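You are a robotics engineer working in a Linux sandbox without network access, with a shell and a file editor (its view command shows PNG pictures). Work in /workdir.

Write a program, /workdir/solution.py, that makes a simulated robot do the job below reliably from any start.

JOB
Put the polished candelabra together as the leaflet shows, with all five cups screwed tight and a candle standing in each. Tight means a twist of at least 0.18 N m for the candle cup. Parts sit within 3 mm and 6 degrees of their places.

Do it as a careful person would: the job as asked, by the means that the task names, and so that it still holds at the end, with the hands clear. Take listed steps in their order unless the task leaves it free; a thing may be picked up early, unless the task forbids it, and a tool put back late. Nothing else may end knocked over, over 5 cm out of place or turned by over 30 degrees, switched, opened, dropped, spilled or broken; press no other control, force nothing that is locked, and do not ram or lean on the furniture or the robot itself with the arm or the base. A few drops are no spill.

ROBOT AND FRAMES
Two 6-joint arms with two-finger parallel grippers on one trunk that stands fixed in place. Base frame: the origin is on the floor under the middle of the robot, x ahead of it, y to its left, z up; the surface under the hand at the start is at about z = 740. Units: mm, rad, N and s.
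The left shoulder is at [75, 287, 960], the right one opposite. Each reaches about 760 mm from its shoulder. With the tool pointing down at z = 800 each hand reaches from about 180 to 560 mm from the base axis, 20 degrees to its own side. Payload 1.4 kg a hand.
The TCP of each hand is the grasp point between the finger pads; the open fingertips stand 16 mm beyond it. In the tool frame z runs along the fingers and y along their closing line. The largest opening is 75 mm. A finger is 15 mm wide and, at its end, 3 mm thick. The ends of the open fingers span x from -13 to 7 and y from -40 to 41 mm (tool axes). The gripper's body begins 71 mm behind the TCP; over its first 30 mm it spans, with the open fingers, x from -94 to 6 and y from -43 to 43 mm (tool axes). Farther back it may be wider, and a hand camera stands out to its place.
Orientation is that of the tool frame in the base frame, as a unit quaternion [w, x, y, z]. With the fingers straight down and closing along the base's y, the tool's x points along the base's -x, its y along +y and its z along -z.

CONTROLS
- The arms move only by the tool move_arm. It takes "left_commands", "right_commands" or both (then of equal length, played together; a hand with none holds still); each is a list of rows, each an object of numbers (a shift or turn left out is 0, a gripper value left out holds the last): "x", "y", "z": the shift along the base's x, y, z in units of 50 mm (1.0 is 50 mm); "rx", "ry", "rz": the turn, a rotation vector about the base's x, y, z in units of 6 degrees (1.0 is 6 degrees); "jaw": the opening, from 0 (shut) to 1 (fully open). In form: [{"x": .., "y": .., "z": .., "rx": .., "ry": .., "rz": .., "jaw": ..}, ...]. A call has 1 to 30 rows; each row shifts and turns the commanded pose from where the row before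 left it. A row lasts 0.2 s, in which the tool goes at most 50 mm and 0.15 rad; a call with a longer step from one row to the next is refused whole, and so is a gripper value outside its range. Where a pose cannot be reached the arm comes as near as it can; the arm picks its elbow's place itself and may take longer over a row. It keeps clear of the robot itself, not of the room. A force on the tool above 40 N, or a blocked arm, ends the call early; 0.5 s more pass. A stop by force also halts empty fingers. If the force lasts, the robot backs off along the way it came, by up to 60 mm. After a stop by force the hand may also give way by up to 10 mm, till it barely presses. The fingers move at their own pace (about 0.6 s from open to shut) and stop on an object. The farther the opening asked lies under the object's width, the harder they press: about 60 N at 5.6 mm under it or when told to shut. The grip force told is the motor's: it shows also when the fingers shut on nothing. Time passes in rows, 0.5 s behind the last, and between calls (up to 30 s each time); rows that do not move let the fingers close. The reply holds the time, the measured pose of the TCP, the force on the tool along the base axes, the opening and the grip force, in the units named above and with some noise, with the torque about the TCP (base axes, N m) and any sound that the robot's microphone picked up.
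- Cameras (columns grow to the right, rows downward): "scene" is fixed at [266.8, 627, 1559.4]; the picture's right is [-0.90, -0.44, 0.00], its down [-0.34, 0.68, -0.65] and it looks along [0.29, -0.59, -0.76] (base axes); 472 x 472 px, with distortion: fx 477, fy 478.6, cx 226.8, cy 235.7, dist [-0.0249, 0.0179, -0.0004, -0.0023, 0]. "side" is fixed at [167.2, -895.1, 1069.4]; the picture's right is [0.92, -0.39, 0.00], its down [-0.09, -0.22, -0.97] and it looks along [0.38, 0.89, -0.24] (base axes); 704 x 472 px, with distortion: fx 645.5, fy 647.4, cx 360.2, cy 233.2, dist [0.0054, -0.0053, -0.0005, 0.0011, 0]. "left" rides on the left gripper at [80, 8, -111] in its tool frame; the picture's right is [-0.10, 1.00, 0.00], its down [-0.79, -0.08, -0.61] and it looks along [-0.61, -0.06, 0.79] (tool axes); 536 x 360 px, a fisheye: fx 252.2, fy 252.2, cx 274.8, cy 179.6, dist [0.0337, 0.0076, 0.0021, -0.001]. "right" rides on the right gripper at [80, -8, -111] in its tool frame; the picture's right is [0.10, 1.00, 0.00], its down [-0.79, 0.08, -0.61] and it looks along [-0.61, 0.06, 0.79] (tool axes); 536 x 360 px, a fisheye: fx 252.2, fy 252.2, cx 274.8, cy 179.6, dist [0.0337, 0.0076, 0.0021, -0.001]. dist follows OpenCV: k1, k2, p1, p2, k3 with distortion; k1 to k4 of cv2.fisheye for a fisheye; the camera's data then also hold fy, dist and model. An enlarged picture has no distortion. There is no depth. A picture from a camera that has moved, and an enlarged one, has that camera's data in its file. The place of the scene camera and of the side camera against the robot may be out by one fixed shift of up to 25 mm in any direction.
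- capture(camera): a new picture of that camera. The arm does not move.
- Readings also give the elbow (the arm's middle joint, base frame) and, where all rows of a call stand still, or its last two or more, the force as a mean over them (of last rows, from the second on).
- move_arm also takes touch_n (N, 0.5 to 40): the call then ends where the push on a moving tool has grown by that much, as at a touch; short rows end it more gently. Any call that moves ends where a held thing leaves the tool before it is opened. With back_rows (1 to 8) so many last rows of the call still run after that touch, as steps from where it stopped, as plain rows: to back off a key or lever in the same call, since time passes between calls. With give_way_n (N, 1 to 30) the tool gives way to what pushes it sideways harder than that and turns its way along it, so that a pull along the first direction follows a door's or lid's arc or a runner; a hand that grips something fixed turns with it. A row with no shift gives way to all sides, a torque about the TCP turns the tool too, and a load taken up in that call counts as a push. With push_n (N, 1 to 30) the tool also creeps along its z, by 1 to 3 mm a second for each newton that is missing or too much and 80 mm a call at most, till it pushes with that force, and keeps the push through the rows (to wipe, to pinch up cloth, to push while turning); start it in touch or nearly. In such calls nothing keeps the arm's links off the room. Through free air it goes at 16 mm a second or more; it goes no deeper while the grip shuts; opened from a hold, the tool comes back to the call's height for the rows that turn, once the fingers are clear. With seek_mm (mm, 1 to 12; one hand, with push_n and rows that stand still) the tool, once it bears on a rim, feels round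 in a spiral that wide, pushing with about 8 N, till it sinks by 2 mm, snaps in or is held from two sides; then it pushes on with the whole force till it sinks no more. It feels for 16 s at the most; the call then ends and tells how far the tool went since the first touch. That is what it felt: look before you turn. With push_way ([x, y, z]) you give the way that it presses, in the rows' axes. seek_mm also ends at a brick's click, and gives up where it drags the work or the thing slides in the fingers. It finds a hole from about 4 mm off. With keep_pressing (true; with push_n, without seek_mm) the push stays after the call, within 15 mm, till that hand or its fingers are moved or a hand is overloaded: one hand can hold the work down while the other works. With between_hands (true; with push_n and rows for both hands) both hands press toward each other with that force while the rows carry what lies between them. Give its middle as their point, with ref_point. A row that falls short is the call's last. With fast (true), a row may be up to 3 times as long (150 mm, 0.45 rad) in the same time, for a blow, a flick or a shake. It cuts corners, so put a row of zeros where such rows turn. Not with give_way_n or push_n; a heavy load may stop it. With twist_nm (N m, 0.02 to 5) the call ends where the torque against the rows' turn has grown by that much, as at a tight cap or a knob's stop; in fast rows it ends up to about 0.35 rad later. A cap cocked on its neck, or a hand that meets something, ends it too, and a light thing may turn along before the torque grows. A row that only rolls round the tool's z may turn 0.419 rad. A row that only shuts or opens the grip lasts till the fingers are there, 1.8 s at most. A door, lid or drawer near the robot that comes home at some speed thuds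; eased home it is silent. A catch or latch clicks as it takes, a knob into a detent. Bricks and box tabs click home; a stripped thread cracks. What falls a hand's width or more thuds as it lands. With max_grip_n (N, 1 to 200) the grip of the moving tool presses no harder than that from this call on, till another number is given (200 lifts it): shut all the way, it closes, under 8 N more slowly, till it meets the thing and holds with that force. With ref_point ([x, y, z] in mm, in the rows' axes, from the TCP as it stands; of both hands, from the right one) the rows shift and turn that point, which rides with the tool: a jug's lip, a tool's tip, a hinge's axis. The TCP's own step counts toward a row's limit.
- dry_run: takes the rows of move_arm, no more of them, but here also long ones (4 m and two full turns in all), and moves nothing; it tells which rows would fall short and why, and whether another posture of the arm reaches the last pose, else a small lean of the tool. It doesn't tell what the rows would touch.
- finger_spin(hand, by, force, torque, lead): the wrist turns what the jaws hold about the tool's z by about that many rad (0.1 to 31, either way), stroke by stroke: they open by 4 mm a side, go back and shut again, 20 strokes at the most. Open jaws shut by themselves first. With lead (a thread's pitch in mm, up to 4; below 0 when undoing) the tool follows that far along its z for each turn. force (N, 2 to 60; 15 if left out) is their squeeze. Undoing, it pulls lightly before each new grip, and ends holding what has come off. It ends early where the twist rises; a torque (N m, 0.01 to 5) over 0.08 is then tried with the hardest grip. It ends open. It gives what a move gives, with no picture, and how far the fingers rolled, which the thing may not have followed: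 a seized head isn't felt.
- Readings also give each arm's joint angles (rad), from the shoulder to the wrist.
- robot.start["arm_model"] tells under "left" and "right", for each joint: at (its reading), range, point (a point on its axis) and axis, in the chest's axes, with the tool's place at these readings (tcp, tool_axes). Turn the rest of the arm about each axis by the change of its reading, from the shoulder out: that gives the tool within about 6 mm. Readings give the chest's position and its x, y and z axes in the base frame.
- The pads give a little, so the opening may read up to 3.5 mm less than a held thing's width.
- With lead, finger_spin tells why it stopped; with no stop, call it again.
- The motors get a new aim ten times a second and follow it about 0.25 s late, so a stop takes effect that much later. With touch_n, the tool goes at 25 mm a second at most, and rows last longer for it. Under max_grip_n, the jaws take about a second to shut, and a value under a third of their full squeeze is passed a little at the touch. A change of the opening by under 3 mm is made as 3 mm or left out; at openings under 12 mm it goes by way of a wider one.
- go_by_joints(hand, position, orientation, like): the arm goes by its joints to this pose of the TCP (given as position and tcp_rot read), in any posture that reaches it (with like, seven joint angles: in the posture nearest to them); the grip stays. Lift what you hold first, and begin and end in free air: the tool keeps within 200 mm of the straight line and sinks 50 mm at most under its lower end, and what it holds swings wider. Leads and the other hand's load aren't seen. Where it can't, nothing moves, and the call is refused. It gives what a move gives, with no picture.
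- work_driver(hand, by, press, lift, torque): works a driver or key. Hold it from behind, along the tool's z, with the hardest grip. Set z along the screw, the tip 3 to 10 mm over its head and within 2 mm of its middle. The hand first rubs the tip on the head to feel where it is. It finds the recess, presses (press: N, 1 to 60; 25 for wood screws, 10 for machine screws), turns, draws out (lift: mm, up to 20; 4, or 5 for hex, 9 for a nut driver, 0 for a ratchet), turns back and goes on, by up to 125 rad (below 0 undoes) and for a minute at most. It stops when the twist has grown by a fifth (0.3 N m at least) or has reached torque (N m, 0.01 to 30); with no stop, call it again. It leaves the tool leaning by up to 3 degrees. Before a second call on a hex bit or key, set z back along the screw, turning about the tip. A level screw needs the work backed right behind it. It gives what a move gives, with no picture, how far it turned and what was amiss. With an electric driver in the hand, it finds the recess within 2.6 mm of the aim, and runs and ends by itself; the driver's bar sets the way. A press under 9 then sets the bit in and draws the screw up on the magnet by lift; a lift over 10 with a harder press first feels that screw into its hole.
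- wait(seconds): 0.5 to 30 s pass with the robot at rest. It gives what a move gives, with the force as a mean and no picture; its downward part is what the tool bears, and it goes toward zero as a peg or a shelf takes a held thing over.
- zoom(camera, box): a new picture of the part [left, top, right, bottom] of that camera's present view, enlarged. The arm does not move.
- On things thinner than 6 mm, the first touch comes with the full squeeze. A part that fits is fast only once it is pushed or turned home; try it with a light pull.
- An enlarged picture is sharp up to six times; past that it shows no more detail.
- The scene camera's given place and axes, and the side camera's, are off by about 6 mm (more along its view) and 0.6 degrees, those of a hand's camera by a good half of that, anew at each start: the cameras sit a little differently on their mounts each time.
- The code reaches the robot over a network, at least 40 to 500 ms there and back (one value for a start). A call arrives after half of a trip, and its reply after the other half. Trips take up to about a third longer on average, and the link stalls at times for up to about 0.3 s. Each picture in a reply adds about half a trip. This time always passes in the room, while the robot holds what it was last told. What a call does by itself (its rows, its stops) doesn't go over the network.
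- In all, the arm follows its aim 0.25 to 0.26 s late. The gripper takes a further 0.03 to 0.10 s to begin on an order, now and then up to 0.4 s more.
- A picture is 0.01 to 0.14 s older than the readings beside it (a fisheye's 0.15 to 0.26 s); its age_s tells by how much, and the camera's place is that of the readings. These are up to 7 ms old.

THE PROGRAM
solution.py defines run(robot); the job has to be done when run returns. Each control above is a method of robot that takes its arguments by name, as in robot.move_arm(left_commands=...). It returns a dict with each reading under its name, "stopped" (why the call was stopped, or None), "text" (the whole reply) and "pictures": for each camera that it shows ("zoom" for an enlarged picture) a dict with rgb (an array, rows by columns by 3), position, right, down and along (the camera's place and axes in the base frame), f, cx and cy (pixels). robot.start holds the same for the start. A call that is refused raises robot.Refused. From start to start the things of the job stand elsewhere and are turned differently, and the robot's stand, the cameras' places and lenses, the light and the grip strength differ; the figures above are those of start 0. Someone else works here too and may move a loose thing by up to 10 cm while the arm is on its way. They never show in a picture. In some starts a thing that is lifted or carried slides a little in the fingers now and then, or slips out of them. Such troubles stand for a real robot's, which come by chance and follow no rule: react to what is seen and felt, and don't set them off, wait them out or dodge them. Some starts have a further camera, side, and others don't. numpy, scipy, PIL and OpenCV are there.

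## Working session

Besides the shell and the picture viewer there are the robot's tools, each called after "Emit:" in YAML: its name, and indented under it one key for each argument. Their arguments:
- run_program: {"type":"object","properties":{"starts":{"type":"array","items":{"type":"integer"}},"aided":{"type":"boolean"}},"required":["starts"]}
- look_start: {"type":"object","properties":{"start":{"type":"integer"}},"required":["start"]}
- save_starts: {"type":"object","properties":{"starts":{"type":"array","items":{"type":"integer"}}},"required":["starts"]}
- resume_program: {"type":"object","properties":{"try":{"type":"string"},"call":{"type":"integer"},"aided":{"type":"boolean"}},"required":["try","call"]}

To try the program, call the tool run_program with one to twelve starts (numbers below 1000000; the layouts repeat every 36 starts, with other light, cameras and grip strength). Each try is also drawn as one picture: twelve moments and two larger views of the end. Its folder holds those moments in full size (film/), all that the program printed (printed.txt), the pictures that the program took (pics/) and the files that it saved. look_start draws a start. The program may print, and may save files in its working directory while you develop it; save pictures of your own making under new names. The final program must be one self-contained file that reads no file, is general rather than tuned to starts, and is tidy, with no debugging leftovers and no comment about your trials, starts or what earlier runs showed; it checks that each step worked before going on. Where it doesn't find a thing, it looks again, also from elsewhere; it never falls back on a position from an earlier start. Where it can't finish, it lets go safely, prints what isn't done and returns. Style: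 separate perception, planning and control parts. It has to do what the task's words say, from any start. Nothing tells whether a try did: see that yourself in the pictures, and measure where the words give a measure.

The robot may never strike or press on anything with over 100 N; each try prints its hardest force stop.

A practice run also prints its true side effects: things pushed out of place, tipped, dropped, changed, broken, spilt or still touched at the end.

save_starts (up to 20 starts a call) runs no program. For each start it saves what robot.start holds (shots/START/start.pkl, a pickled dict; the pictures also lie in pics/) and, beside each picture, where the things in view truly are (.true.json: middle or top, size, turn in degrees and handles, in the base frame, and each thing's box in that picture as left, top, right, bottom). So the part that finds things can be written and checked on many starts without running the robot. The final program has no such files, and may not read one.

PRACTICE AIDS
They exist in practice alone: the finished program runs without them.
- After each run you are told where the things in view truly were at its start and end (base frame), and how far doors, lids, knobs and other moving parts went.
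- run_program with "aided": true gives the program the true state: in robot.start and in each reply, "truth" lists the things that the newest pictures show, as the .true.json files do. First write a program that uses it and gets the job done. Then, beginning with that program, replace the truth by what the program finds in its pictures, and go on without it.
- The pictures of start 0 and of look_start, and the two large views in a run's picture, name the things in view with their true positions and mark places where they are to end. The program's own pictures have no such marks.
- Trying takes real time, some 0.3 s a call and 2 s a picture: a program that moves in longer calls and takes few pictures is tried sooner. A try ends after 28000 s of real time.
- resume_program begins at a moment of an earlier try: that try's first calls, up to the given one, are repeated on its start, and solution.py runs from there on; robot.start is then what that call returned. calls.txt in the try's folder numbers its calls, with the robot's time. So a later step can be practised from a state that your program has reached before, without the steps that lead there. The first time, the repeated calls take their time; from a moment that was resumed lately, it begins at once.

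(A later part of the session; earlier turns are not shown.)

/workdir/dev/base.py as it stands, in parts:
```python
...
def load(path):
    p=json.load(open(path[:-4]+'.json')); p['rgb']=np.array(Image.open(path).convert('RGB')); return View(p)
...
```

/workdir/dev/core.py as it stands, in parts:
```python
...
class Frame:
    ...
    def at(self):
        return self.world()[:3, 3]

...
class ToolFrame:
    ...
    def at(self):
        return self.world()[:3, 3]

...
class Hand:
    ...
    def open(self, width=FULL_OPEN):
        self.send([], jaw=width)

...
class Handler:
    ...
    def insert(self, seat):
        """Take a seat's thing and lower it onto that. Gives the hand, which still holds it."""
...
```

```bash
cd /workdir && cat dev/src/b_shapes.py
```

```text
# ======================================================================================
# Shapes: each solid gives its outline, what it hides, and points on its surface
# ======================================================================================

class Lathe:
    """A turned solid. The profile (r, z) runs out along the bottom, up, and in over the top."""

    def __init__(self, profile, at=(0, 0, 0), creases=()):
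        self.corner = np.array(profile, float)
        self.at = np.array(at, float)
        self.creases = creases
        self.side = np.roll(self.corner, -1, 0) - self.corner
        self.length = np.linalg.norm(self.side, axis=1)
        self.normal = np.c_[self.side[:, 1], -self.side[:, 0]] / self.length[:, None]
        before = np.roll(self.normal, 1, 0)
        self.convex = before[:, 0] * self.normal[:, 1] > before[:, 1] * self.normal[:, 0]
        rings = []
        for corner, side, length in zip(self.corner, self.side, self.length):
            for r, z in corner + np.arange(0, 1, 5 / length)[:, None] * side:
                a = np.linspace(0, 2 * np.pi, int(r * 1.3) + 3, endpoint=False)
                rings.append(np.c_[r * np.cos(a), r * np.sin(a), np.full(len(a), z)])
        self.cloud = np.vstack(rings) + self.at

    def outline(self, eye, step):
        eye = eye - self.at
        far, facing = np.hypot(eye[0], eye[1]) + 1e-9, heading(eye)
        points, tangents = [], []
        for k, (r, z) in enumerate(self.corner):
            if r > 0:
                count = max(10, int(2 * np.pi * r / step))
                a = (np.arange(count) + 0.5) * 2 * np.pi / count
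                below, above = (self.normal[[k - 1, k], :1] * (far * np.cos(a) - r)
                                + self.normal[[k - 1, k], 1:] * (eye[2] - z) > 0)
                rim = (below != above) & self.convex[k]
                a = a[rim | (below & above & (k in self.creases))] + facing
                points.append(np.c_[r * np.cos(a), r * np.sin(a), np.full(len(a), z)])
                tangents.append(np.c_[-np.sin(a), np.cos(a), 0 * a])
            out, up = self.normal[k]
            cosine = (r - up * (eye[2] - z) / out) / far if out > 0.05 else 1
            count = int(round(self.length[k] / step))
            if abs(cosine) < 1 and count:
                share = (np.arange(count)[:, None] + 0.5) / count
                for a in (facing + np.arccos(cosine), facing - np.arccos(cosine)):
                    line = self.side[k, 0] * flat(a) + self.side[k, 1] * UP
                    points.append(r * flat(a) + z * UP + share * line)
                    tangents.append(np.tile(unit(line), (count, 1)))
        return np.vstack(points) + self.at, np.vstack(tangents)

    def hides(self, points, ray, far):
        """Whether each ray crosses one of the profile's cones on its way to the eye."""
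        p = points - self.at
        out, up = self.normal.T
        level = (self.corner * self.normal).sum(1) - 0.05
        u, w = level - up * p[:, 2:], -up * ray[:, 2:]
        a = out ** 2 * (ray[:, :2] ** 2).sum(1)[:, None] - w * w + 1e-12
        b = out ** 2 * (p[:, :2] * ray[:, :2]).sum(1)[:, None] - u * w
        c = out ** 2 * (p[:, :2] ** 2).sum(1)[:, None] - u * u
        root = np.sqrt(np.maximum(b * b - a * c, 0)) * (np.abs(out) > 1e-6)
        crossed = np.zeros(a.shape, bool)
        for t in ((root - b) / a, (-root - b) / a):
            r = np.hypot(p[:, :1] + t * ray[:, :1], p[:, 1:2] + t * ray[:, 1:2])
            z = p[:, 2:] + t * ray[:, 2:]
            share = ((r - self.corner[:, 0]) * self.side[:, 0]
                     + (z - self.corner[:, 1]) * self.side[:, 1]) / self.length ** 2
            crossed |= ((t > 0.4) & (t < far[:, None]) & (share >= 0) & (share <= 1)
                        & (np.abs(out * r + up * z - level) < 1e-3))
        return crossed.any(1)


class Tube:
    """A round bar along a path; with no radius, a bare edge."""

    def __init__(self, path, radius):
        self.path, self.radius = np.array(path, float), radius
        self.axis, along = self.walk(3.0)
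        side = unit(np.cross(along, [0.3, 0.5, 0.8]))
        self.cloud = np.vstack([self.axis + radius * sign * way for sign in (1, -1)
                                for way in (side, np.cross(along, side))])

    def walk(self, step):
        points, tangents = [], []
        for a, b in zip(self.path, self.path[1:]):
            count = max(1, int(round(np.linalg.norm(b - a) / step)))
            points.append(a + (np.arange(count)[:, None] + 0.5) / count * (b - a))
            tangents.append(np.tile(unit(b - a), (count, 1)))
        return np.vstack(points), np.vstack(tangents)

    def outline(self, eye, step):
        if not self.radius:
            return self.walk(step)
        points, tangents = self.walk(2 * step)
        side = unit(np.cross(tangents, points - eye)) * self.radius
        return np.vstack([points + side, points - side]), np.vstack([tangents, tangents])

    def hides(self, points, ray, far):
        gap = self.axis - points[:, None]
        t = (gap * ray[:, None]).sum(2)
        return ((t > 0) & ((gap ** 2).sum(2) - t * t < (0.93 * self.radius) ** 2)).any(1)


class Block:
    """The convex hull of some corners. It has no outline of its own."""

    def __init__(self, corners):
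        self.cloud = np.array(corners, float)
        self.planes = np.unique(ConvexHull(self.cloud).equations.round(6), axis=0)

    def outline(self, eye, step):
        return np.zeros((0, 3)), np.zeros((0, 3))

    def distance(self, points):
        return (points @ self.planes[:, :3].T + self.planes[:, 3]).max(1)

    def hides(self, points, ray, far):
        height = points @ self.planes[:, :3].T + self.planes[:, 3] - 0.8
        rate = ray @ self.planes[:, :3].T + 1e-12
        t = -height / rate
        enter = np.where(rate < 0, t, -np.inf).max(1)
        leave = np.where(rate > 0, t, np.inf).min(1)
        return np.maximum(enter, 0) < np.minimum(leave, far)


class Shape:
    """Solids that make up one rigid thing."""

    def __init__(self, *solids):
        self.solids = solids
        self.cloud = np.vstack([s.cloud for s in solids])
        self.centre, self.radius = self.ball(self.cloud)
        self.balls = [self.ball(s.cloud) for s in solids]

    @staticmethod
    def ball(cloud):
        centre = (cloud.min(0) + cloud.max(0)) / 2
        return centre, np.linalg.norm(cloud - centre, axis=1).max() + 2

    def outline(self, eye, step):
        parts = [s.outline(eye, step) for s in self.solids]
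        return np.vstack([p for p, _ in parts]), np.vstack([t for _, t in parts])

    def hides(self, points, eye):
        far = np.linalg.norm(eye - points, axis=1)
        ray = (eye - points) / far[:, None]
        hidden = np.zeros(len(points), bool)
        for solid, (centre, radius) in zip(self.solids, self.balls):
            gap = centre - points
            near = ((gap ** 2).sum(1) - (gap * ray).sum(1) ** 2 < radius ** 2) & ~hidden
            if near.any():
                hidden[near] = solid.hides(points[near], ray[near], far[near])
        return hidden


def box(xs, ys, zs):
    return [(x, y, z) for x in xs for y in ys for z in zs]


TABLE = 740.0
ROD_TOP, ROD_THREAD = 153.0, 14.4
ARM_RADIUS, ARM_SEAT, ARM_STUD_TOP = 85.0, 36.0, 49.5
HUB_BOTTOM = 19.0
PAN_FLOOR, CUP_FLOOR, CUP_RIM = 3.0, 14.0, 36.0
STACK = {"collar": 22.0, "baluster": 42.0, "cross": 84.0 - HUB_BOTTOM, "sleeve": 106.0}
STACK_TOP = 140.0
TRAY_TOP, TRAY_HALF = 10.0, (165.0, 110.0)
TRAY_COLUMNS = (-130.0, -65.0, 0.0, 65.0, 130.0)
TRAY_ROWS = {"cup": (-75.0, TRAY_TOP), "pan": (0.0, TRAY_TOP + 8), "candle": (75.0, TRAY_TOP)}


def cross_shape():
    solids = [Lathe([(4.3, 19), (14.4, 19), (14.4, 38.5), (13, 40.7), (4.3, 40.7)], creases=(3, 4))]
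    bar = [(15, 24.5), (24.7, 24.5), (29.7, 22.5), (45, 6.6), (69.4, 6.3), (81.3, 12.6),
           (84.9, 18.7), (85, 30)]
    seat = [(0, 31.3), (9.7, 31.3), (9.7, 36), (2.8, 36), (2.8, 48), (1.85, 49.5), (0, 49.5)]
    for way in map(flat, np.arange(4) * np.pi / 2):
        solids.append(Lathe(seat, ARM_RADIUS * way, creases=(2,)))
        solids.append(Tube([r * way + z * UP for r, z in bar], 4.0))
    return Shape(*solids)


def tray_shape():
    x, y = TRAY_HALF
    solids = [Tube([(-x, -y, TRAY_TOP), (x, -y, TRAY_TOP), (x, y, TRAY_TOP), (-x, y, TRAY_TOP),
                    (-x, -y, TRAY_TOP)], 0)]
    for column in TRAY_COLUMNS:
        solids.append(Lathe([(11.75, 0), (15.9, 0), (15.9, 14), (11.75, 14)],
                            (column, 75, TRAY_TOP), creases=(2, 3)))
        solids.append(Lathe([(0, 0), (9, 0), (9, 8), (2.9, 8), (2.9, 13), (1.9, 14.2), (0, 14.2)],
                            (column, 0, TRAY_TOP)))
    return Shape(*solids)


SHAPES = {
    "foot": Shape(Lathe([(0, 0), (55.7, 0), (55.7, 4.8), (50, 8.1), (35, 13.6), (22.2, 18.2),
                         (18.8, 22.1), (3.95, 22.1), (3.95, 138.6), (2.9, 138.6), (2.9, 151.7),
                         (1.85, 153.1), (0, 153.1)], creases=(2, 6))),
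    "collar": Shape(Lathe([(4.4, 0), (17.95, 0), (17.95, 8.8), (16.75, 10.7), (12.9, 14.1),
                           (12.5, 20), (4.4, 20)], creases=(0, 1, 5, 6))),
    "baluster": Shape(Lathe([(4.4, 0), (12, 0), (17, 4.5), (20, 11), (20.5, 15.5), (19, 22),
                             (15.5, 28.5), (11, 35.5), (10, 38), (13, 40), (13, 42), (4.4, 42)],
                            creases=(0, 10, 11))),
    "sleeve": Shape(Lathe([(4.4, 0), (12, 0), (12, 3), (10, 5), (10, 29), (12, 31), (12, 34),
                           (4.4, 34)], creases=(0, 1, 6, 7))),
    "cross": cross_shape(),
    "pan": Shape(Lathe([(3.45, 0), (8.6, 0), (24.47, 5), (24.47, 9), (22.37, 9), (22.37, 5.5),
                        (9, 3), (3.45, 3)], creases=(0, 3, 4, 5, 7))),
    "cup": Shape(Lathe([(3, 0), (10.4, 0), (10.4, 2.9), (8.7, 5.6), (9.2, 8.8), (13.45, 13),
                        (13.45, 32), (15, 34), (15, 36), (12.23, 36), (11.6, 32.4), (11.6, 14),
                        (0, 14), (0, 10), (3, 10)], creases=(0, 1, 8, 9))),
    "candle": Shape(Lathe([(0, 0), (8.8, 0), (10.5, 2), (10.5, 76.2), (8.9, 81.1), (3.1, 86),
                           (0, 86)])),
    "tray": tray_shape(),
}
# The tilts, in degrees, at which a thing that has fallen over can come to rest.
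FALLEN = {"collar": (90, 116, 180), "baluster": (107, 180), "sleeve": (90,), "pan": (180,),
          "cup": (86, 180), "candle": (90,)}


def resting(kind, R):
    """The pose of a thing that is turned by R and lies on a level support, over the origin."""
    shape = SHAPES[kind]
    return pose(R, -np.r_[(R @ shape.centre)[:2], (shape.cloud @ R[2]).min()])


def is_upright(T):
    return T[2, 2] > 0.85


# The robot's stand, in the base frame.
STAND_FRONT, STAND_TOP = 168.0, 857.0
STAND = Shape(Block(box((0, STAND_FRONT), (-430, 430), (TABLE, STAND_TOP))))

# The gripper, in the tool frame. A finger's sections are (z, least x, thickness).
FULL_OPEN = 75.0
FINGER_SECTIONS = [(16, -5.5, 3), (-12, -31, 7.5), (-38, -62, 19), (-47, -97, 22), (-62, -97, 23)]
FINGER_EDGES = [[(7.9, 0.9, 13.6), (8, 2.6, 5.8), (8, 4.3, -4.3), (8.1, 6.3, -15.8),
                 (8.2, 12.2, -30.5), (8.3, 18.1, -44.5)],
                [(5.9, 0, 13.8), (-4.3, 0, 13.7), (-9.7, 0, 8.7), (-20.5, 0, -4.8),
                 (-32.6, 0.9, -18.2), (-40.6, 1.3, -27.7)]]
OPEN_FINGERS = Shape(*[Tube((np.array(edge) + [0, FULL_OPEN / 2, 0]) * [1, side, 1], 0)
                       for edge in FINGER_EDGES for side in (1, -1)])
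FINGER_BLOCKS = {side: [Block([(x, side * y, z) for z, back, thick in pair
                               for x in (7, back) for y in (0, thick)])
                        for pair in zip(FINGER_SECTIONS, FINGER_SECTIONS[1:])]
                 for side in (1, -1)}
PALM_BLOCKS = [Block(box((-95, 6), (-46, 46), (-62, -86))),
               Block([(-44 + 36 * np.cos(a), 36 * np.sin(a), z)
                      for a in np.arange(8) * np.pi / 4 for z in (-86, -270)])]
CAMERA_BLOCKS = [Block(box((-10, 75), (-11, 11), (-119, -129))),
                 Block([(x, y, z) for y in (-22, 22)
                        for x, z in ((71, -121), (91, -104), (108, -125), (87, -142))])]
FINGER_SHAPES = {side: Shape(*blocks) for side, blocks in FINGER_BLOCKS.items()}
PALM_SHAPE, CAMERA_SHAPE = Shape(*PALM_BLOCKS), Shape(*CAMERA_BLOCKS)
```

```bash
cd /workdir && cat dev/slips.py dev/devjob.py dev/harness.py dev/build.py; ls runs | tail -20; ls runs/026_start79
```

```text
"dev: let things fall early in a carry, in the course of the whole job"
from drops import *
def inject(p={},default=0.35):
    rng=np.random.default_rng(start_no()+int(time.time())%1000)
    _pu=Handler.pick_up; _tr=Mover.travel
    def pick_up(self,thing,*a):
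        _pu(self,thing,*a)
        if not getattr(thing,'used',0): thing.used=1; thing.slip=rng.random()<p.get(thing.kind,default)
    def travel(self,hand,goal,jaw=None):
        th=hand.held
        if th and getattr(th,'slip',0):
            th.slip=0
            way=route(hand,goal,hand.value('width'),Obstacles(self.scene,th))
            if way:
                fine=[T for A,B in zip([hand.pose()]+way,way) for T in hand.frame.chain.between(A,B,8)]
                k=min(int(rng.uniform(1,11)),len(fine)-1)
                T=fine[k]; T=turned_about(T,T[:3,3],T[:3,1]*rng.uniform(-8,8)*DEG)
                hand.move(*fine[3:k:4],T); P('INJECT',th.kind,'from',th.at(),'rise %.0f'%(th.at()[2]-th.haunts[0][2,3]))
                hand.open(hand.value('width')+9)
                if fine[k+4:]: hand.move(*fine[k+4:k+13:4])
                self.check_hold(hand)
        return _tr(self,hand,goal,jaw)
    Handler.pick_up=pick_up; Mover.travel=travel
"dev: tracing and step checkpoints"
from harness import *
import traceback
def wrapm(cls,name,after=None,before=None):
    f=getattr(cls,name)
    def g(self,*a,**k):
        if before: before(self,*a,**k)
        r=f(self,*a,**k)
        if after: after(self,r,*a,**k)
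        return r
    setattr(cls,name,g)
def P(*a): print(f"  [{S['n']}]",*a)
wrapm(Handler,'pick_up',lambda j,r,thing,h,pitch,yaw:P('took',thing.kind,h.side,'pitch %.0f/%.0f'%(np.degrees(pitch),np.degrees(upright_pitch(h.hold()))),'w',h.value('width'),'in hand',thing.local[:3,3],'axis',thing.axis()))
wrapm(Handler,'align',lambda j,r,h,seat,yaw:P('aligned',seat.offset(h.held)-seat.entry*UP,'doubt',np.sqrt(np.diag(j.scene.doubt(h.held,seat.bearer,h.held.at())))[:3],'in hand',h.held.local[:3,3]))
wrapm(Handler,'insert',lambda j,h,seat:P('inserted',seat.offset(h.held),np.degrees(h.held.axis()[:2]),'F',h.value('wrist_force')))
wrapm(Handler,'confirm',lambda j,r,seat,*a:P('confirmed',seat.kind,seat.offset(seat.thing),'cross yaw %.0f'%np.degrees(heading(j.finder.parts['cross'].world()[:3,0])),'foot',j.finder.parts['foot'].at()[:2]))
wrapm(Handler,'put_aside',before=lambda j,h:P('ASIDE',h.held.kind))
wrapm(Handler,'rescue',before=lambda j,t,*a:P('RESCUE',t.kind,t.at(),t.axis()))
wrapm(Handler,'set_down',before=lambda j,h,T:P('set down',h.held.kind,T[:3,3],T[:3,2]))
wrapm(Finder,'find',lambda j,r,t:P('FOUND',t.kind,t.at(),t.axis(),'on seat' if t.parent else ''),lambda j,t:P('FIND',t.kind,t.at()))
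_t=Job.tighten
def tighten(self,hand,seat,low,idle):
    n=len(S['calls']); y=hand.yaw(); r=_t(self,hand,seat,low,idle)
    P('TIGHTEN',r,'idle %.2f'%idle,'h %.1f'%seat.offset(hand.held)[2],'turn %.0f'%np.degrees(y-hand.yaw()),[c[3][hand.side+'_torque'][2] for c in S['calls'][n:] if c[1]=='move_arm'],'side',seat.offset(hand.held)[:2]); return r
Job.tighten=tighten
wrapm(Handler,'close_on',lambda j,r,h,thing:thing.kind=='cup' and P('gripped cup z %.1f'%thing.at()[2],thing.local[:3,3]))
_ps=core.plan_strokes
def ps(*a):
    r=_ps(*a); P('strokes',np.degrees(r)); return r
core.plan_strokes=ps
_b=Mover.back_off
def back_off(self):
    P('TROUBLE',repr(sys.exc_info()[1]))
    if 'go down' not in repr(sys.exc_info()[1]) and 'job' in S: S['ntr']=S.get('ntr',0)+1; checkpoint(S['job'],self.scene.link,'trouble%d'%S['ntr'])
    return _b(self)
Mover.back_off=back_off
_steps=Job.steps
def steps(self):
    c=self.__dict__.setdefault('dev_seats',{})
    for name,f,*a in _steps(self):
        if a:
            old=c.setdefault(name,a[0])
            if old is not a[0]: a[0].__dict__=old.__dict__
        yield (name,f,*a)
Job.steps=steps
def devrun(robot,run=None,ck=None,until=None,noside=False,hook=None,after=None):
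    quiet(); t0=time.time(); c0=time.process_time(); out='done'
    if run: job=restore(robot,run,ck)
    else:
        job=Job(robot); job.dev_done=[]
    if noside: job.scene.fixed=[c for c in job.scene.fixed if c.name!='side']
    S['job']=job; name='hook'
    try:
        if hook: hook(job)
        for name,*step in job.steps():
            if name in job.dev_done: continue
            print(f"STEP {name}")
            job.attempt(*step); job.dev_done.append(name)
            tag=name.replace(' of 5','').replace('the ','').replace(' ','')
            if not tag.startswith('check'): checkpoint(job,job.scene.link,tag)
            if tag==until: break
        if after: after(job)
    except Trouble as e: out=f'GAVE UP at {name}: {e}'; job.let_go()
    except Exception: out=f'CRASH at {name}'; traceback.print_exc(file=sys.stdout)
    dump(); print('END',out,'real %.0f cpu %.0f'%(time.time()-t0,time.process_time()-c0),{k:(v[0],round(v[1])) for k,v in S['rt'].items()})
    print(out,file=sys.__stdout__)
"dev only: logging, overlays, checkpoints"
import core, pickle, os, time, cv2, numpy as np
from core import *
from PIL import Image
np.set_printoptions(precision=2,suppress=True,linewidth=200)
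import sys
def quiet(): sys.stdout=open('log.txt','w',buffering=1)
S=dict(n=0,truth={},fits=0,draw=True,calls=[])
_call=core.Link.call
def call(self,name,**k):
    t0=time.time(); r=_call(self,name,**k); rt=S.setdefault('rt',{}).setdefault(name,[0,0]); rt[0]+=1; rt[1]+=time.time()-t0; S['n']+=1; S['clock']=r.get('clock',S.get('clock'))
    if 'truth' in r:
        S['truth']=r['truth']; old=S.setdefault('seen',{}); held=[h.held.kind for h in self.hands if h.held]
        for t in r['truth']:
            kd=t['name'].split()[-1]
            if kd in('pan','candle','cup'): continue
            if kd in old and kd not in held and old[kd][1] and np.linalg.norm(np.subtract(t['centre'],old[kd][0]))>4: print(f"   [{S['n']}] TRUTH {kd} moved",old[kd][0],t['centre'],'tilt',t['tilt'])
            old[kd]=(t['centre'],kd not in held)
        for t in r['truth']:
            kd=t['name'].split()[-1]; key=(kd,*np.round(np.array(t['centre'])/8),round(t['tilt']/15))
            if t['tilt']>12 and kd not in held and key not in S.setdefault('tilted',set()): S['tilted'].add(key); print(f"   [{S['n']}] TRUTH {kd} tilted",t['centre'],t['tilt'],t['yaw'])
    S['calls'].append((S['n'],name,k,{a:b for a,b in r.items() if a not in('pictures','text')}))
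    if r.get('stopped'): print(f"   [{S['n']}] STOPPED:",r['stopped'].replace('; the commanded pose is now the measured one',''))
    extra=[l for l in r.get('text','').split('\n') if name not in('zoom','capture') and not l.startswith(('clock','left_','right_','chest','left joints','right joints','truth','stopped','stops so far'))]
    if extra: print(f"   [{S['n']}] {name}:",' | '.join(extra)[:400])
    return r
core.Link.call=call
def overlay(fit):
    im=fit.view.rgb.copy()
    for p in fit.outlines(fit.y)[0]: cv2.circle(im,(int(p[0]*16),int(p[1]*16)),9,(0,255,255) if fit.score>core.Scene.GOOD else (255,0,255),-1,cv2.LINE_AA,4)
    return im
def report(fit,tag):
    S['fits']+=1; kinds=[t.kind for t in fit.things]; d=(fit.spread@fit.y).reshape(-1,6)[0]
    print(f"   [{S['n']}] {tag} {'+'.join(kinds) if len(kinds)<3 else kinds[0]+'+%d'%(len(kinds)-1)} f={fit.view.focal[0]:.0f} score {fit.score:.2f}{' rest %.2f/%d'%(np.average(fit.scores[1:],0,fit.counts[1:]+1e-9),fit.counts[1:].sum()) if len(kinds)>1 and kinds[0] not in('foot','tray') else ''} n={int(fit.counts.sum())} chi={np.linalg.norm(fit.y):.1f} d={d[:3].round(1)} {np.degrees(d[3:]).round(1)}")
    if S['draw']:
        os.makedirs('ov',exist_ok=True); cv2.imwrite(f"ov/{S['n']:04d}_{S['fits']:04d}_{kinds[0]}.jpg",overlay(fit)[...,::-1],[cv2.IMWRITE_JPEG_QUALITY,88])
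_solve=core.Fit.solve
def solve(self,guesses=None):
    r=_solve(self,guesses); S.setdefault('recent',[]).append(self); del S['recent'][:-4]
    if S.get('ident') is not None: S['ident'].append(self)
    return r
core.Fit.solve=solve
_accept=core.Scene.accept
def accept(self,camera,fit):
    rec=[f for f in S['recent'] if f.view is fit.view]
    S['lastfit']=fit; report(fit,camera.name+(' SLIPPED(%.2f)'%rec[0].score if len(rec)>1 and fit is rec[-1] and S.get('ident') is None else '')); return _accept(self,camera,fit)
core.Scene.accept=accept
_observe=core.Scene.observe
def observe(self,camera,view,things,slack=None):
    r=_observe(self,camera,view,things,slack)
    if r is None and view is not None: report(S['recent'][-1],camera.name+' MISS')
    return r
core.Scene.observe=observe
_identify=core.Scene.identify
def identify(self,camera,thing,poses,**a):
    S['ident']=[]; r=_identify(self,camera,thing,poses,**a); fits=S['ident']; S['ident']=None
    for f in fits:
        if S['draw']: S['fits']+=1; os.makedirs('ov',exist_ok=True); cv2.imwrite(f"ov/{S['n']:04d}_{S['fits']:04d}_id_{f.score:.2f}.jpg",overlay(f)[...,::-1],[cv2.IMWRITE_JPEG_QUALITY,88])
    if len(poses): print(f"   [{S['n']}] identify {thing.kind} by {camera.name}:",not thing.lost,[(T[:3,3].round().tolist(),round(float(T[2,2]))) for T in poses],[round(float(f.score),2) for f in fits],'->',(thing.at(),thing.axis()) if not thing.lost else '')
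    return r
core.Scene.identify=identify
def truth(kind):
    return [(t['centre'],t['yaw'],t['tilt']) for t in S['truth'] if t['name'].endswith(kind)]
def checkpoint(obj,link,name):
    robot=link.robot; link.robot=None
    pickle.dump((obj,S['n']),open(f'ck_{name}.pkl','wb')); link.robot=robot; print(f"== checkpoint {name} after call {S['n']} clock {S.get('clock')}",flush=True)
def restore(robot,run,name,link=lambda o:o.scene.link):
    obj,n=pickle.load(open(f'/workdir/runs/{run}/ck_{name}.pkl','rb')); link(obj).robot=robot; S['n']=n; return obj
def dump(): pickle.dump(S['calls'],open('calls.pkl','wb'))
import glob,sys
src=''.join(open(f).read() for f in sorted(glob.glob('/workdir/dev/src/*.py')))
open('/workdir/dev/core.py','w').write(src.rstrip()+'\n')
if 'final' in sys.argv: open('/workdir/solution.py','w').write(src.rstrip()+'\n')
024_start44
024_start45
024_start46
024_start47
024_start48
024_start49
024_start50
024_start51
025_start52
025_start53
025_start72
025_start73
025_start75
025_start77
026_start78
026_start79
026_start80
026_start81
026_start82
026_start83
calls.pkl
calls.txt
ck_baluster.pkl
ck_collar.pkl
ck_cross.pkl
ck_findingparts.pkl
ck_pan1.pkl
ck_pan2.pkl
ck_pan3.pkl
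ck_pan4.pkl
ck_pan5.pkl
ck_sleeve.pkl
ck_standingfoot.pkl
ck_trouble1.pkl
ck_trouble10.pkl
ck_trouble11.pkl
ck_trouble12.pkl
ck_trouble13.pkl
ck_trouble14.pkl
ck_trouble15.pkl
ck_trouble2.pkl
ck_trouble3.pkl
ck_trouble4.pkl
ck_trouble5.pkl
ck_trouble6.pkl
ck_trouble7.pkl
ck_trouble8.pkl
ck_trouble9.pkl
film
film.png
log.txt
ov
pics
printed.txt
solution.py
```

```bash
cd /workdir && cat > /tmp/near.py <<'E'
import sys,glob,pickle; sys.path.insert(0,'/workdir/dev')
from core import *
np.set_printoptions(precision=0,suppress=True,linewidth=200)
for f in sorted(glob.glob('runs/02[1456]_start*/ck_standingfoot.pkl')):
    try: job,n=pickle.load(open(f,'rb'))
    except Exception as e: print(f,e); continue
    st=int(f.split('start')[1].split('/')[0])
    d={}
    for t in job.scene.things:
        if t.kind not in('foot','tray'): d.setdefault(t.kind,[]).append(np.linalg.norm(t.at()[:2]-job.foot.at()[:2]))
    print(st,st%36,job.foot.at()[:2],{k:np.sort(v)[:2].round().tolist() for k,v in d.items()})
E
timeout 200 python3 /tmp/near.py | head -40
```

```text
10 10 [280.  19.] {'cross': [396.0], 'baluster': [245.0], 'collar': [111.0], 'sleeve': [347.0], 'cup': [160.0, 223.0], 'pan': [197.0, 251.0], 'candle': [252.0, 295.0]}
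44 8 [297.  -5.] {'cross': [359.0], 'baluster': [204.0], 'collar': [126.0], 'sleeve': [194.0], 'cup': [247.0, 311.0], 'pan': [275.0, 333.0], 'candle': [318.0, 369.0]}
45 9 [291.   1.] {'cross': [405.0], 'baluster': [172.0], 'collar': [237.0], 'sleeve': [340.0], 'cup': [187.0, 220.0], 'pan': [259.0, 283.0], 'candle': [331.0, 351.0]}
46 10 [280.  20.] {'cross': [398.0], 'baluster': [246.0], 'collar': [113.0], 'sleeve': [348.0], 'cup': [162.0, 224.0], 'pan': [199.0, 253.0], 'candle': [254.0, 298.0]}
47 11 [291.  -1.] {'cross': [401.0], 'baluster': [157.0], 'collar': [253.0], 'sleeve': [324.0], 'cup': [251.0, 289.0], 'pan': [318.0, 349.0], 'candle': [388.0, 414.0]}
48 12 [293.   0.] {'cross': [365.0], 'baluster': [172.0], 'collar': [156.0], 'sleeve': [259.0], 'cup': [215.0, 274.0], 'pan': [257.0, 309.0], 'candle': [312.0, 356.0]}
49 13 [290.  -7.] {'cross': [427.0], 'baluster': [273.0], 'collar': [121.0], 'sleeve': [238.0], 'cup': [166.0, 203.0], 'pan': [236.0, 263.0], 'candle': [308.0, 330.0]}
50 14 [281.   3.] {'cross': [390.0], 'baluster': [228.0], 'collar': [105.0], 'sleeve': [286.0], 'cup': [152.0, 184.0], 'pan': [225.0, 247.0], 'candle': [298.0, 316.0]}
51 15 [287. -13.] {'cross': [418.0], 'baluster': [183.0], 'collar': [121.0], 'sleeve': [264.0], 'cup': [202.0, 254.0], 'pan': [258.0, 301.0], 'candle': [322.0, 357.0]}
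52 16 [281.  35.] {'cross': [375.0], 'baluster': [165.0], 'collar': [123.0], 'sleeve': [273.0], 'cup': [156.0, 211.0], 'pan': [210.0, 254.0], 'candle': [274.0, 309.0]}
53 17 [285.  16.] {'cross': [409.0], 'baluster': [195.0], 'collar': [134.0], 'sleeve': [322.0], 'cup': [167.0, 216.0], 'pan': [229.0, 267.0], 'candle': [297.0, 327.0]}
72 0 [294.  -4.] {'cross': [406.0], 'baluster': [284.0], 'collar': [129.0], 'sleeve': [281.0], 'cup': [169.0, 234.0], 'pan': [184.0, 245.0], 'candle': [225.0, 277.0]}
73 1 [290.   0.] {'cross': [416.0], 'baluster': [151.0], 'collar': [217.0], 'sleeve': [283.0], 'cup': [230.0, 281.0], 'pan': [287.0, 329.0], 'candle': [351.0, 386.0]}
75 3 [282. -13.] {'cross': [432.0], 'baluster': [196.0], 'collar': [116.0], 'sleeve': [241.0], 'cup': [222.0, 228.0], 'pan': [297.0, 302.0], 'candle': [372.0, 376.0]}
77 5 [281. -20.] {'cross': [413.0], 'baluster': [301.0], 'collar': [109.0], 'sleeve': [340.0], 'cup': [211.0, 247.0], 'pan': [280.0, 308.0], 'candle': [352.0, 374.0]}
78 6 [278.  34.] {'cross': [402.0], 'baluster': [265.0], 'collar': [160.0], 'sleeve': [218.0], 'cup': [149.0, 214.0], 'pan': [181.0, 237.0], 'candle': [233.0, 279.0]}
79 7 [284.  26.] {'cross': [404.0], 'baluster': [107.0], 'collar': [196.0], 'sleeve': [172.0], 'cup': [137.0, 194.0], 'pan': [191.0, 235.0], 'candle': [256.0, 290.0]}
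80 8 [290.   0.] {'cross': [366.0], 'baluster': [204.0], 'collar': [129.0], 'sleeve': [198.0], 'cup': [253.0, 316.0], 'pan': [282.0, 340.0], 'candle': [327.0, 378.0]}
81 9 [291.  -0.] {'cross': [408.0], 'baluster': [173.0], 'collar': [239.0], 'sleeve': [341.0], 'cup': [191.0, 224.0], 'pan': [263.0, 287.0], 'candle': [335.0, 355.0]}
82 10 [280.  19.] {'cross': [395.0], 'baluster': [244.0], 'collar': [111.0], 'sleeve': [346.0], 'cup': [159.0, 222.0], 'pan': [196.0, 250.0], 'candle': [251.0, 295.0]}
83 11 [290.   0.] {'cross': [397.0], 'baluster': [154.0], 'collar': [248.0], 'sleeve': [321.0], 'cup': [250.0, 290.0], 'pan': [317.0, 349.0], 'candle': [387.0, 413.0]}
```

```bash
cd /workdir && grep -n "TROUBLE\|STEP\|RESCUE\|INJECT\|END" runs/026_start79/log.txt | tail -40 | cut -c1-200; python3 - <<'E'
import json,glob
for s in range(18):
    fs=glob.glob(f'/workdir/shots/{s}/pics/*scene.true.json')+glob.glob(f'/workdir/shots/{s}/*scene.true.json')
    if not fs: print(s,'none'); continue
    d=json.load(open(fs[0]))
    if s==0: print(type(d), d if len(str(d))<100 else str(d)[:600])
E
```

```text
1:STEP finding the parts
41:STEP standing the foot
50:STEP the collar
66:STEP the baluster
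71:  [99] INJECT baluster from [319.48 128.74 778.24] rise 38
72:  [101] TROUBLE Trouble('the baluster has slipped out of the fingers')
79:  [110] RESCUE baluster [270.38 158.57 763.77] [-0.83  0.48 -0.29]
93:  [142] RESCUE baluster [295.43 231.54 763.59] [-0.21  0.92 -0.32]
118:STEP the cross
123:  [205] INJECT cross from [563.05 277.28 796.62] rise 57
124:  [207] TROUBLE Trouble('the cross has slipped out of the fingers')
145:STEP the sleeve
160:STEP pan 1 of 5
165:  [273] INJECT pan from [448.36 -74.96 816.07] rise 59
166:  [275] TROUBLE Trouble('the pan has slipped out of the fingers')
187:STEP pan 2 of 5
204:STEP pan 3 of 5
219:STEP pan 4 of 5
224:  [370] INJECT pan from [ 460.7  -266.35  835.94] rise 79
225:  [372] TROUBLE Trouble('the pan has slipped out of the fingers')
244:STEP pan 5 of 5
249:  [404] INJECT pan from [ 465.24 -332.92  841.31] rise 84
250:  [406] TROUBLE Trouble('the pan has slipped out of the fingers')
270:STEP cup 1 of 5
271:  [434] RESCUE cup [372.02 -78.56 749.15] [0. 0. 1.]
274:  [438] TROUBLE Trouble('the cup is not where it was')
283:  [457] RESCUE cup [371.21 -79.44 750.  ] [0. 0. 1.]
286:  [461] TROUBLE Trouble('the cup is not where it was')
294:  [476] RESCUE cup [371.65 -78.8  750.  ] [0. 0. 1.]
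297:  [480] TROUBLE Trouble('the cup is not where it was')
305:  [497] RESCUE cup [371.66 -78.36 750.  ] [0. 0. 1.]
312:  [504] TROUBLE Trouble('there is no clear way')
317:  [506] TROUBLE Trouble('there is no clear way')
322:  [508] TROUBLE Trouble('there is no clear way')
327:  [510] TROUBLE Trouble('there is no clear way')
332:  [512] TROUBLE Trouble('there is no clear way')
337:  [514] TROUBLE Trouble('there is no clear way')
342:  [516] TROUBLE Trouble('there is no clear way')
347:END GAVE UP at cup 1 of 5: there is no clear way real 1038 cpu 155 {'zoom': (232, 211), 'move_arm': (266, 613), 'capture': (20, 20)}
<class 'dict'> {'time_s': 0.0, 'things': [{'name': 'candelabra foot', 'centre': [560.0, 41.0, 816.0], 'size': [112.0, 112.0, 153.0], 'yaw': -106.0, 'tilt': 0, 'foot_top_z': [740.0, 893.0], 'box': [207, 199, 258, 269]}, {'name': 'brass collar', 'centre': [337.0, 119.0, 750.0], 'size': [36.0, 34.0, 20.0], 'yaw': -128.0, 'tilt': 0, 'foot_top_z': [740.0, 760.0], 'box': [308, 304, 326, 323]}, {'name': 'brass baluster', 'centre': [418.0, 253.0, 761.0], 'size': [41.0, 39.0, 42.0], 'yaw': -80.0, 'tilt': 0, 'foot_top_z': [740.0, 782.0], 'box': [241, 337, 263, 362]}, {'name': 'brass sleeve', 'centre': [361.0, 270.0, 7
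```

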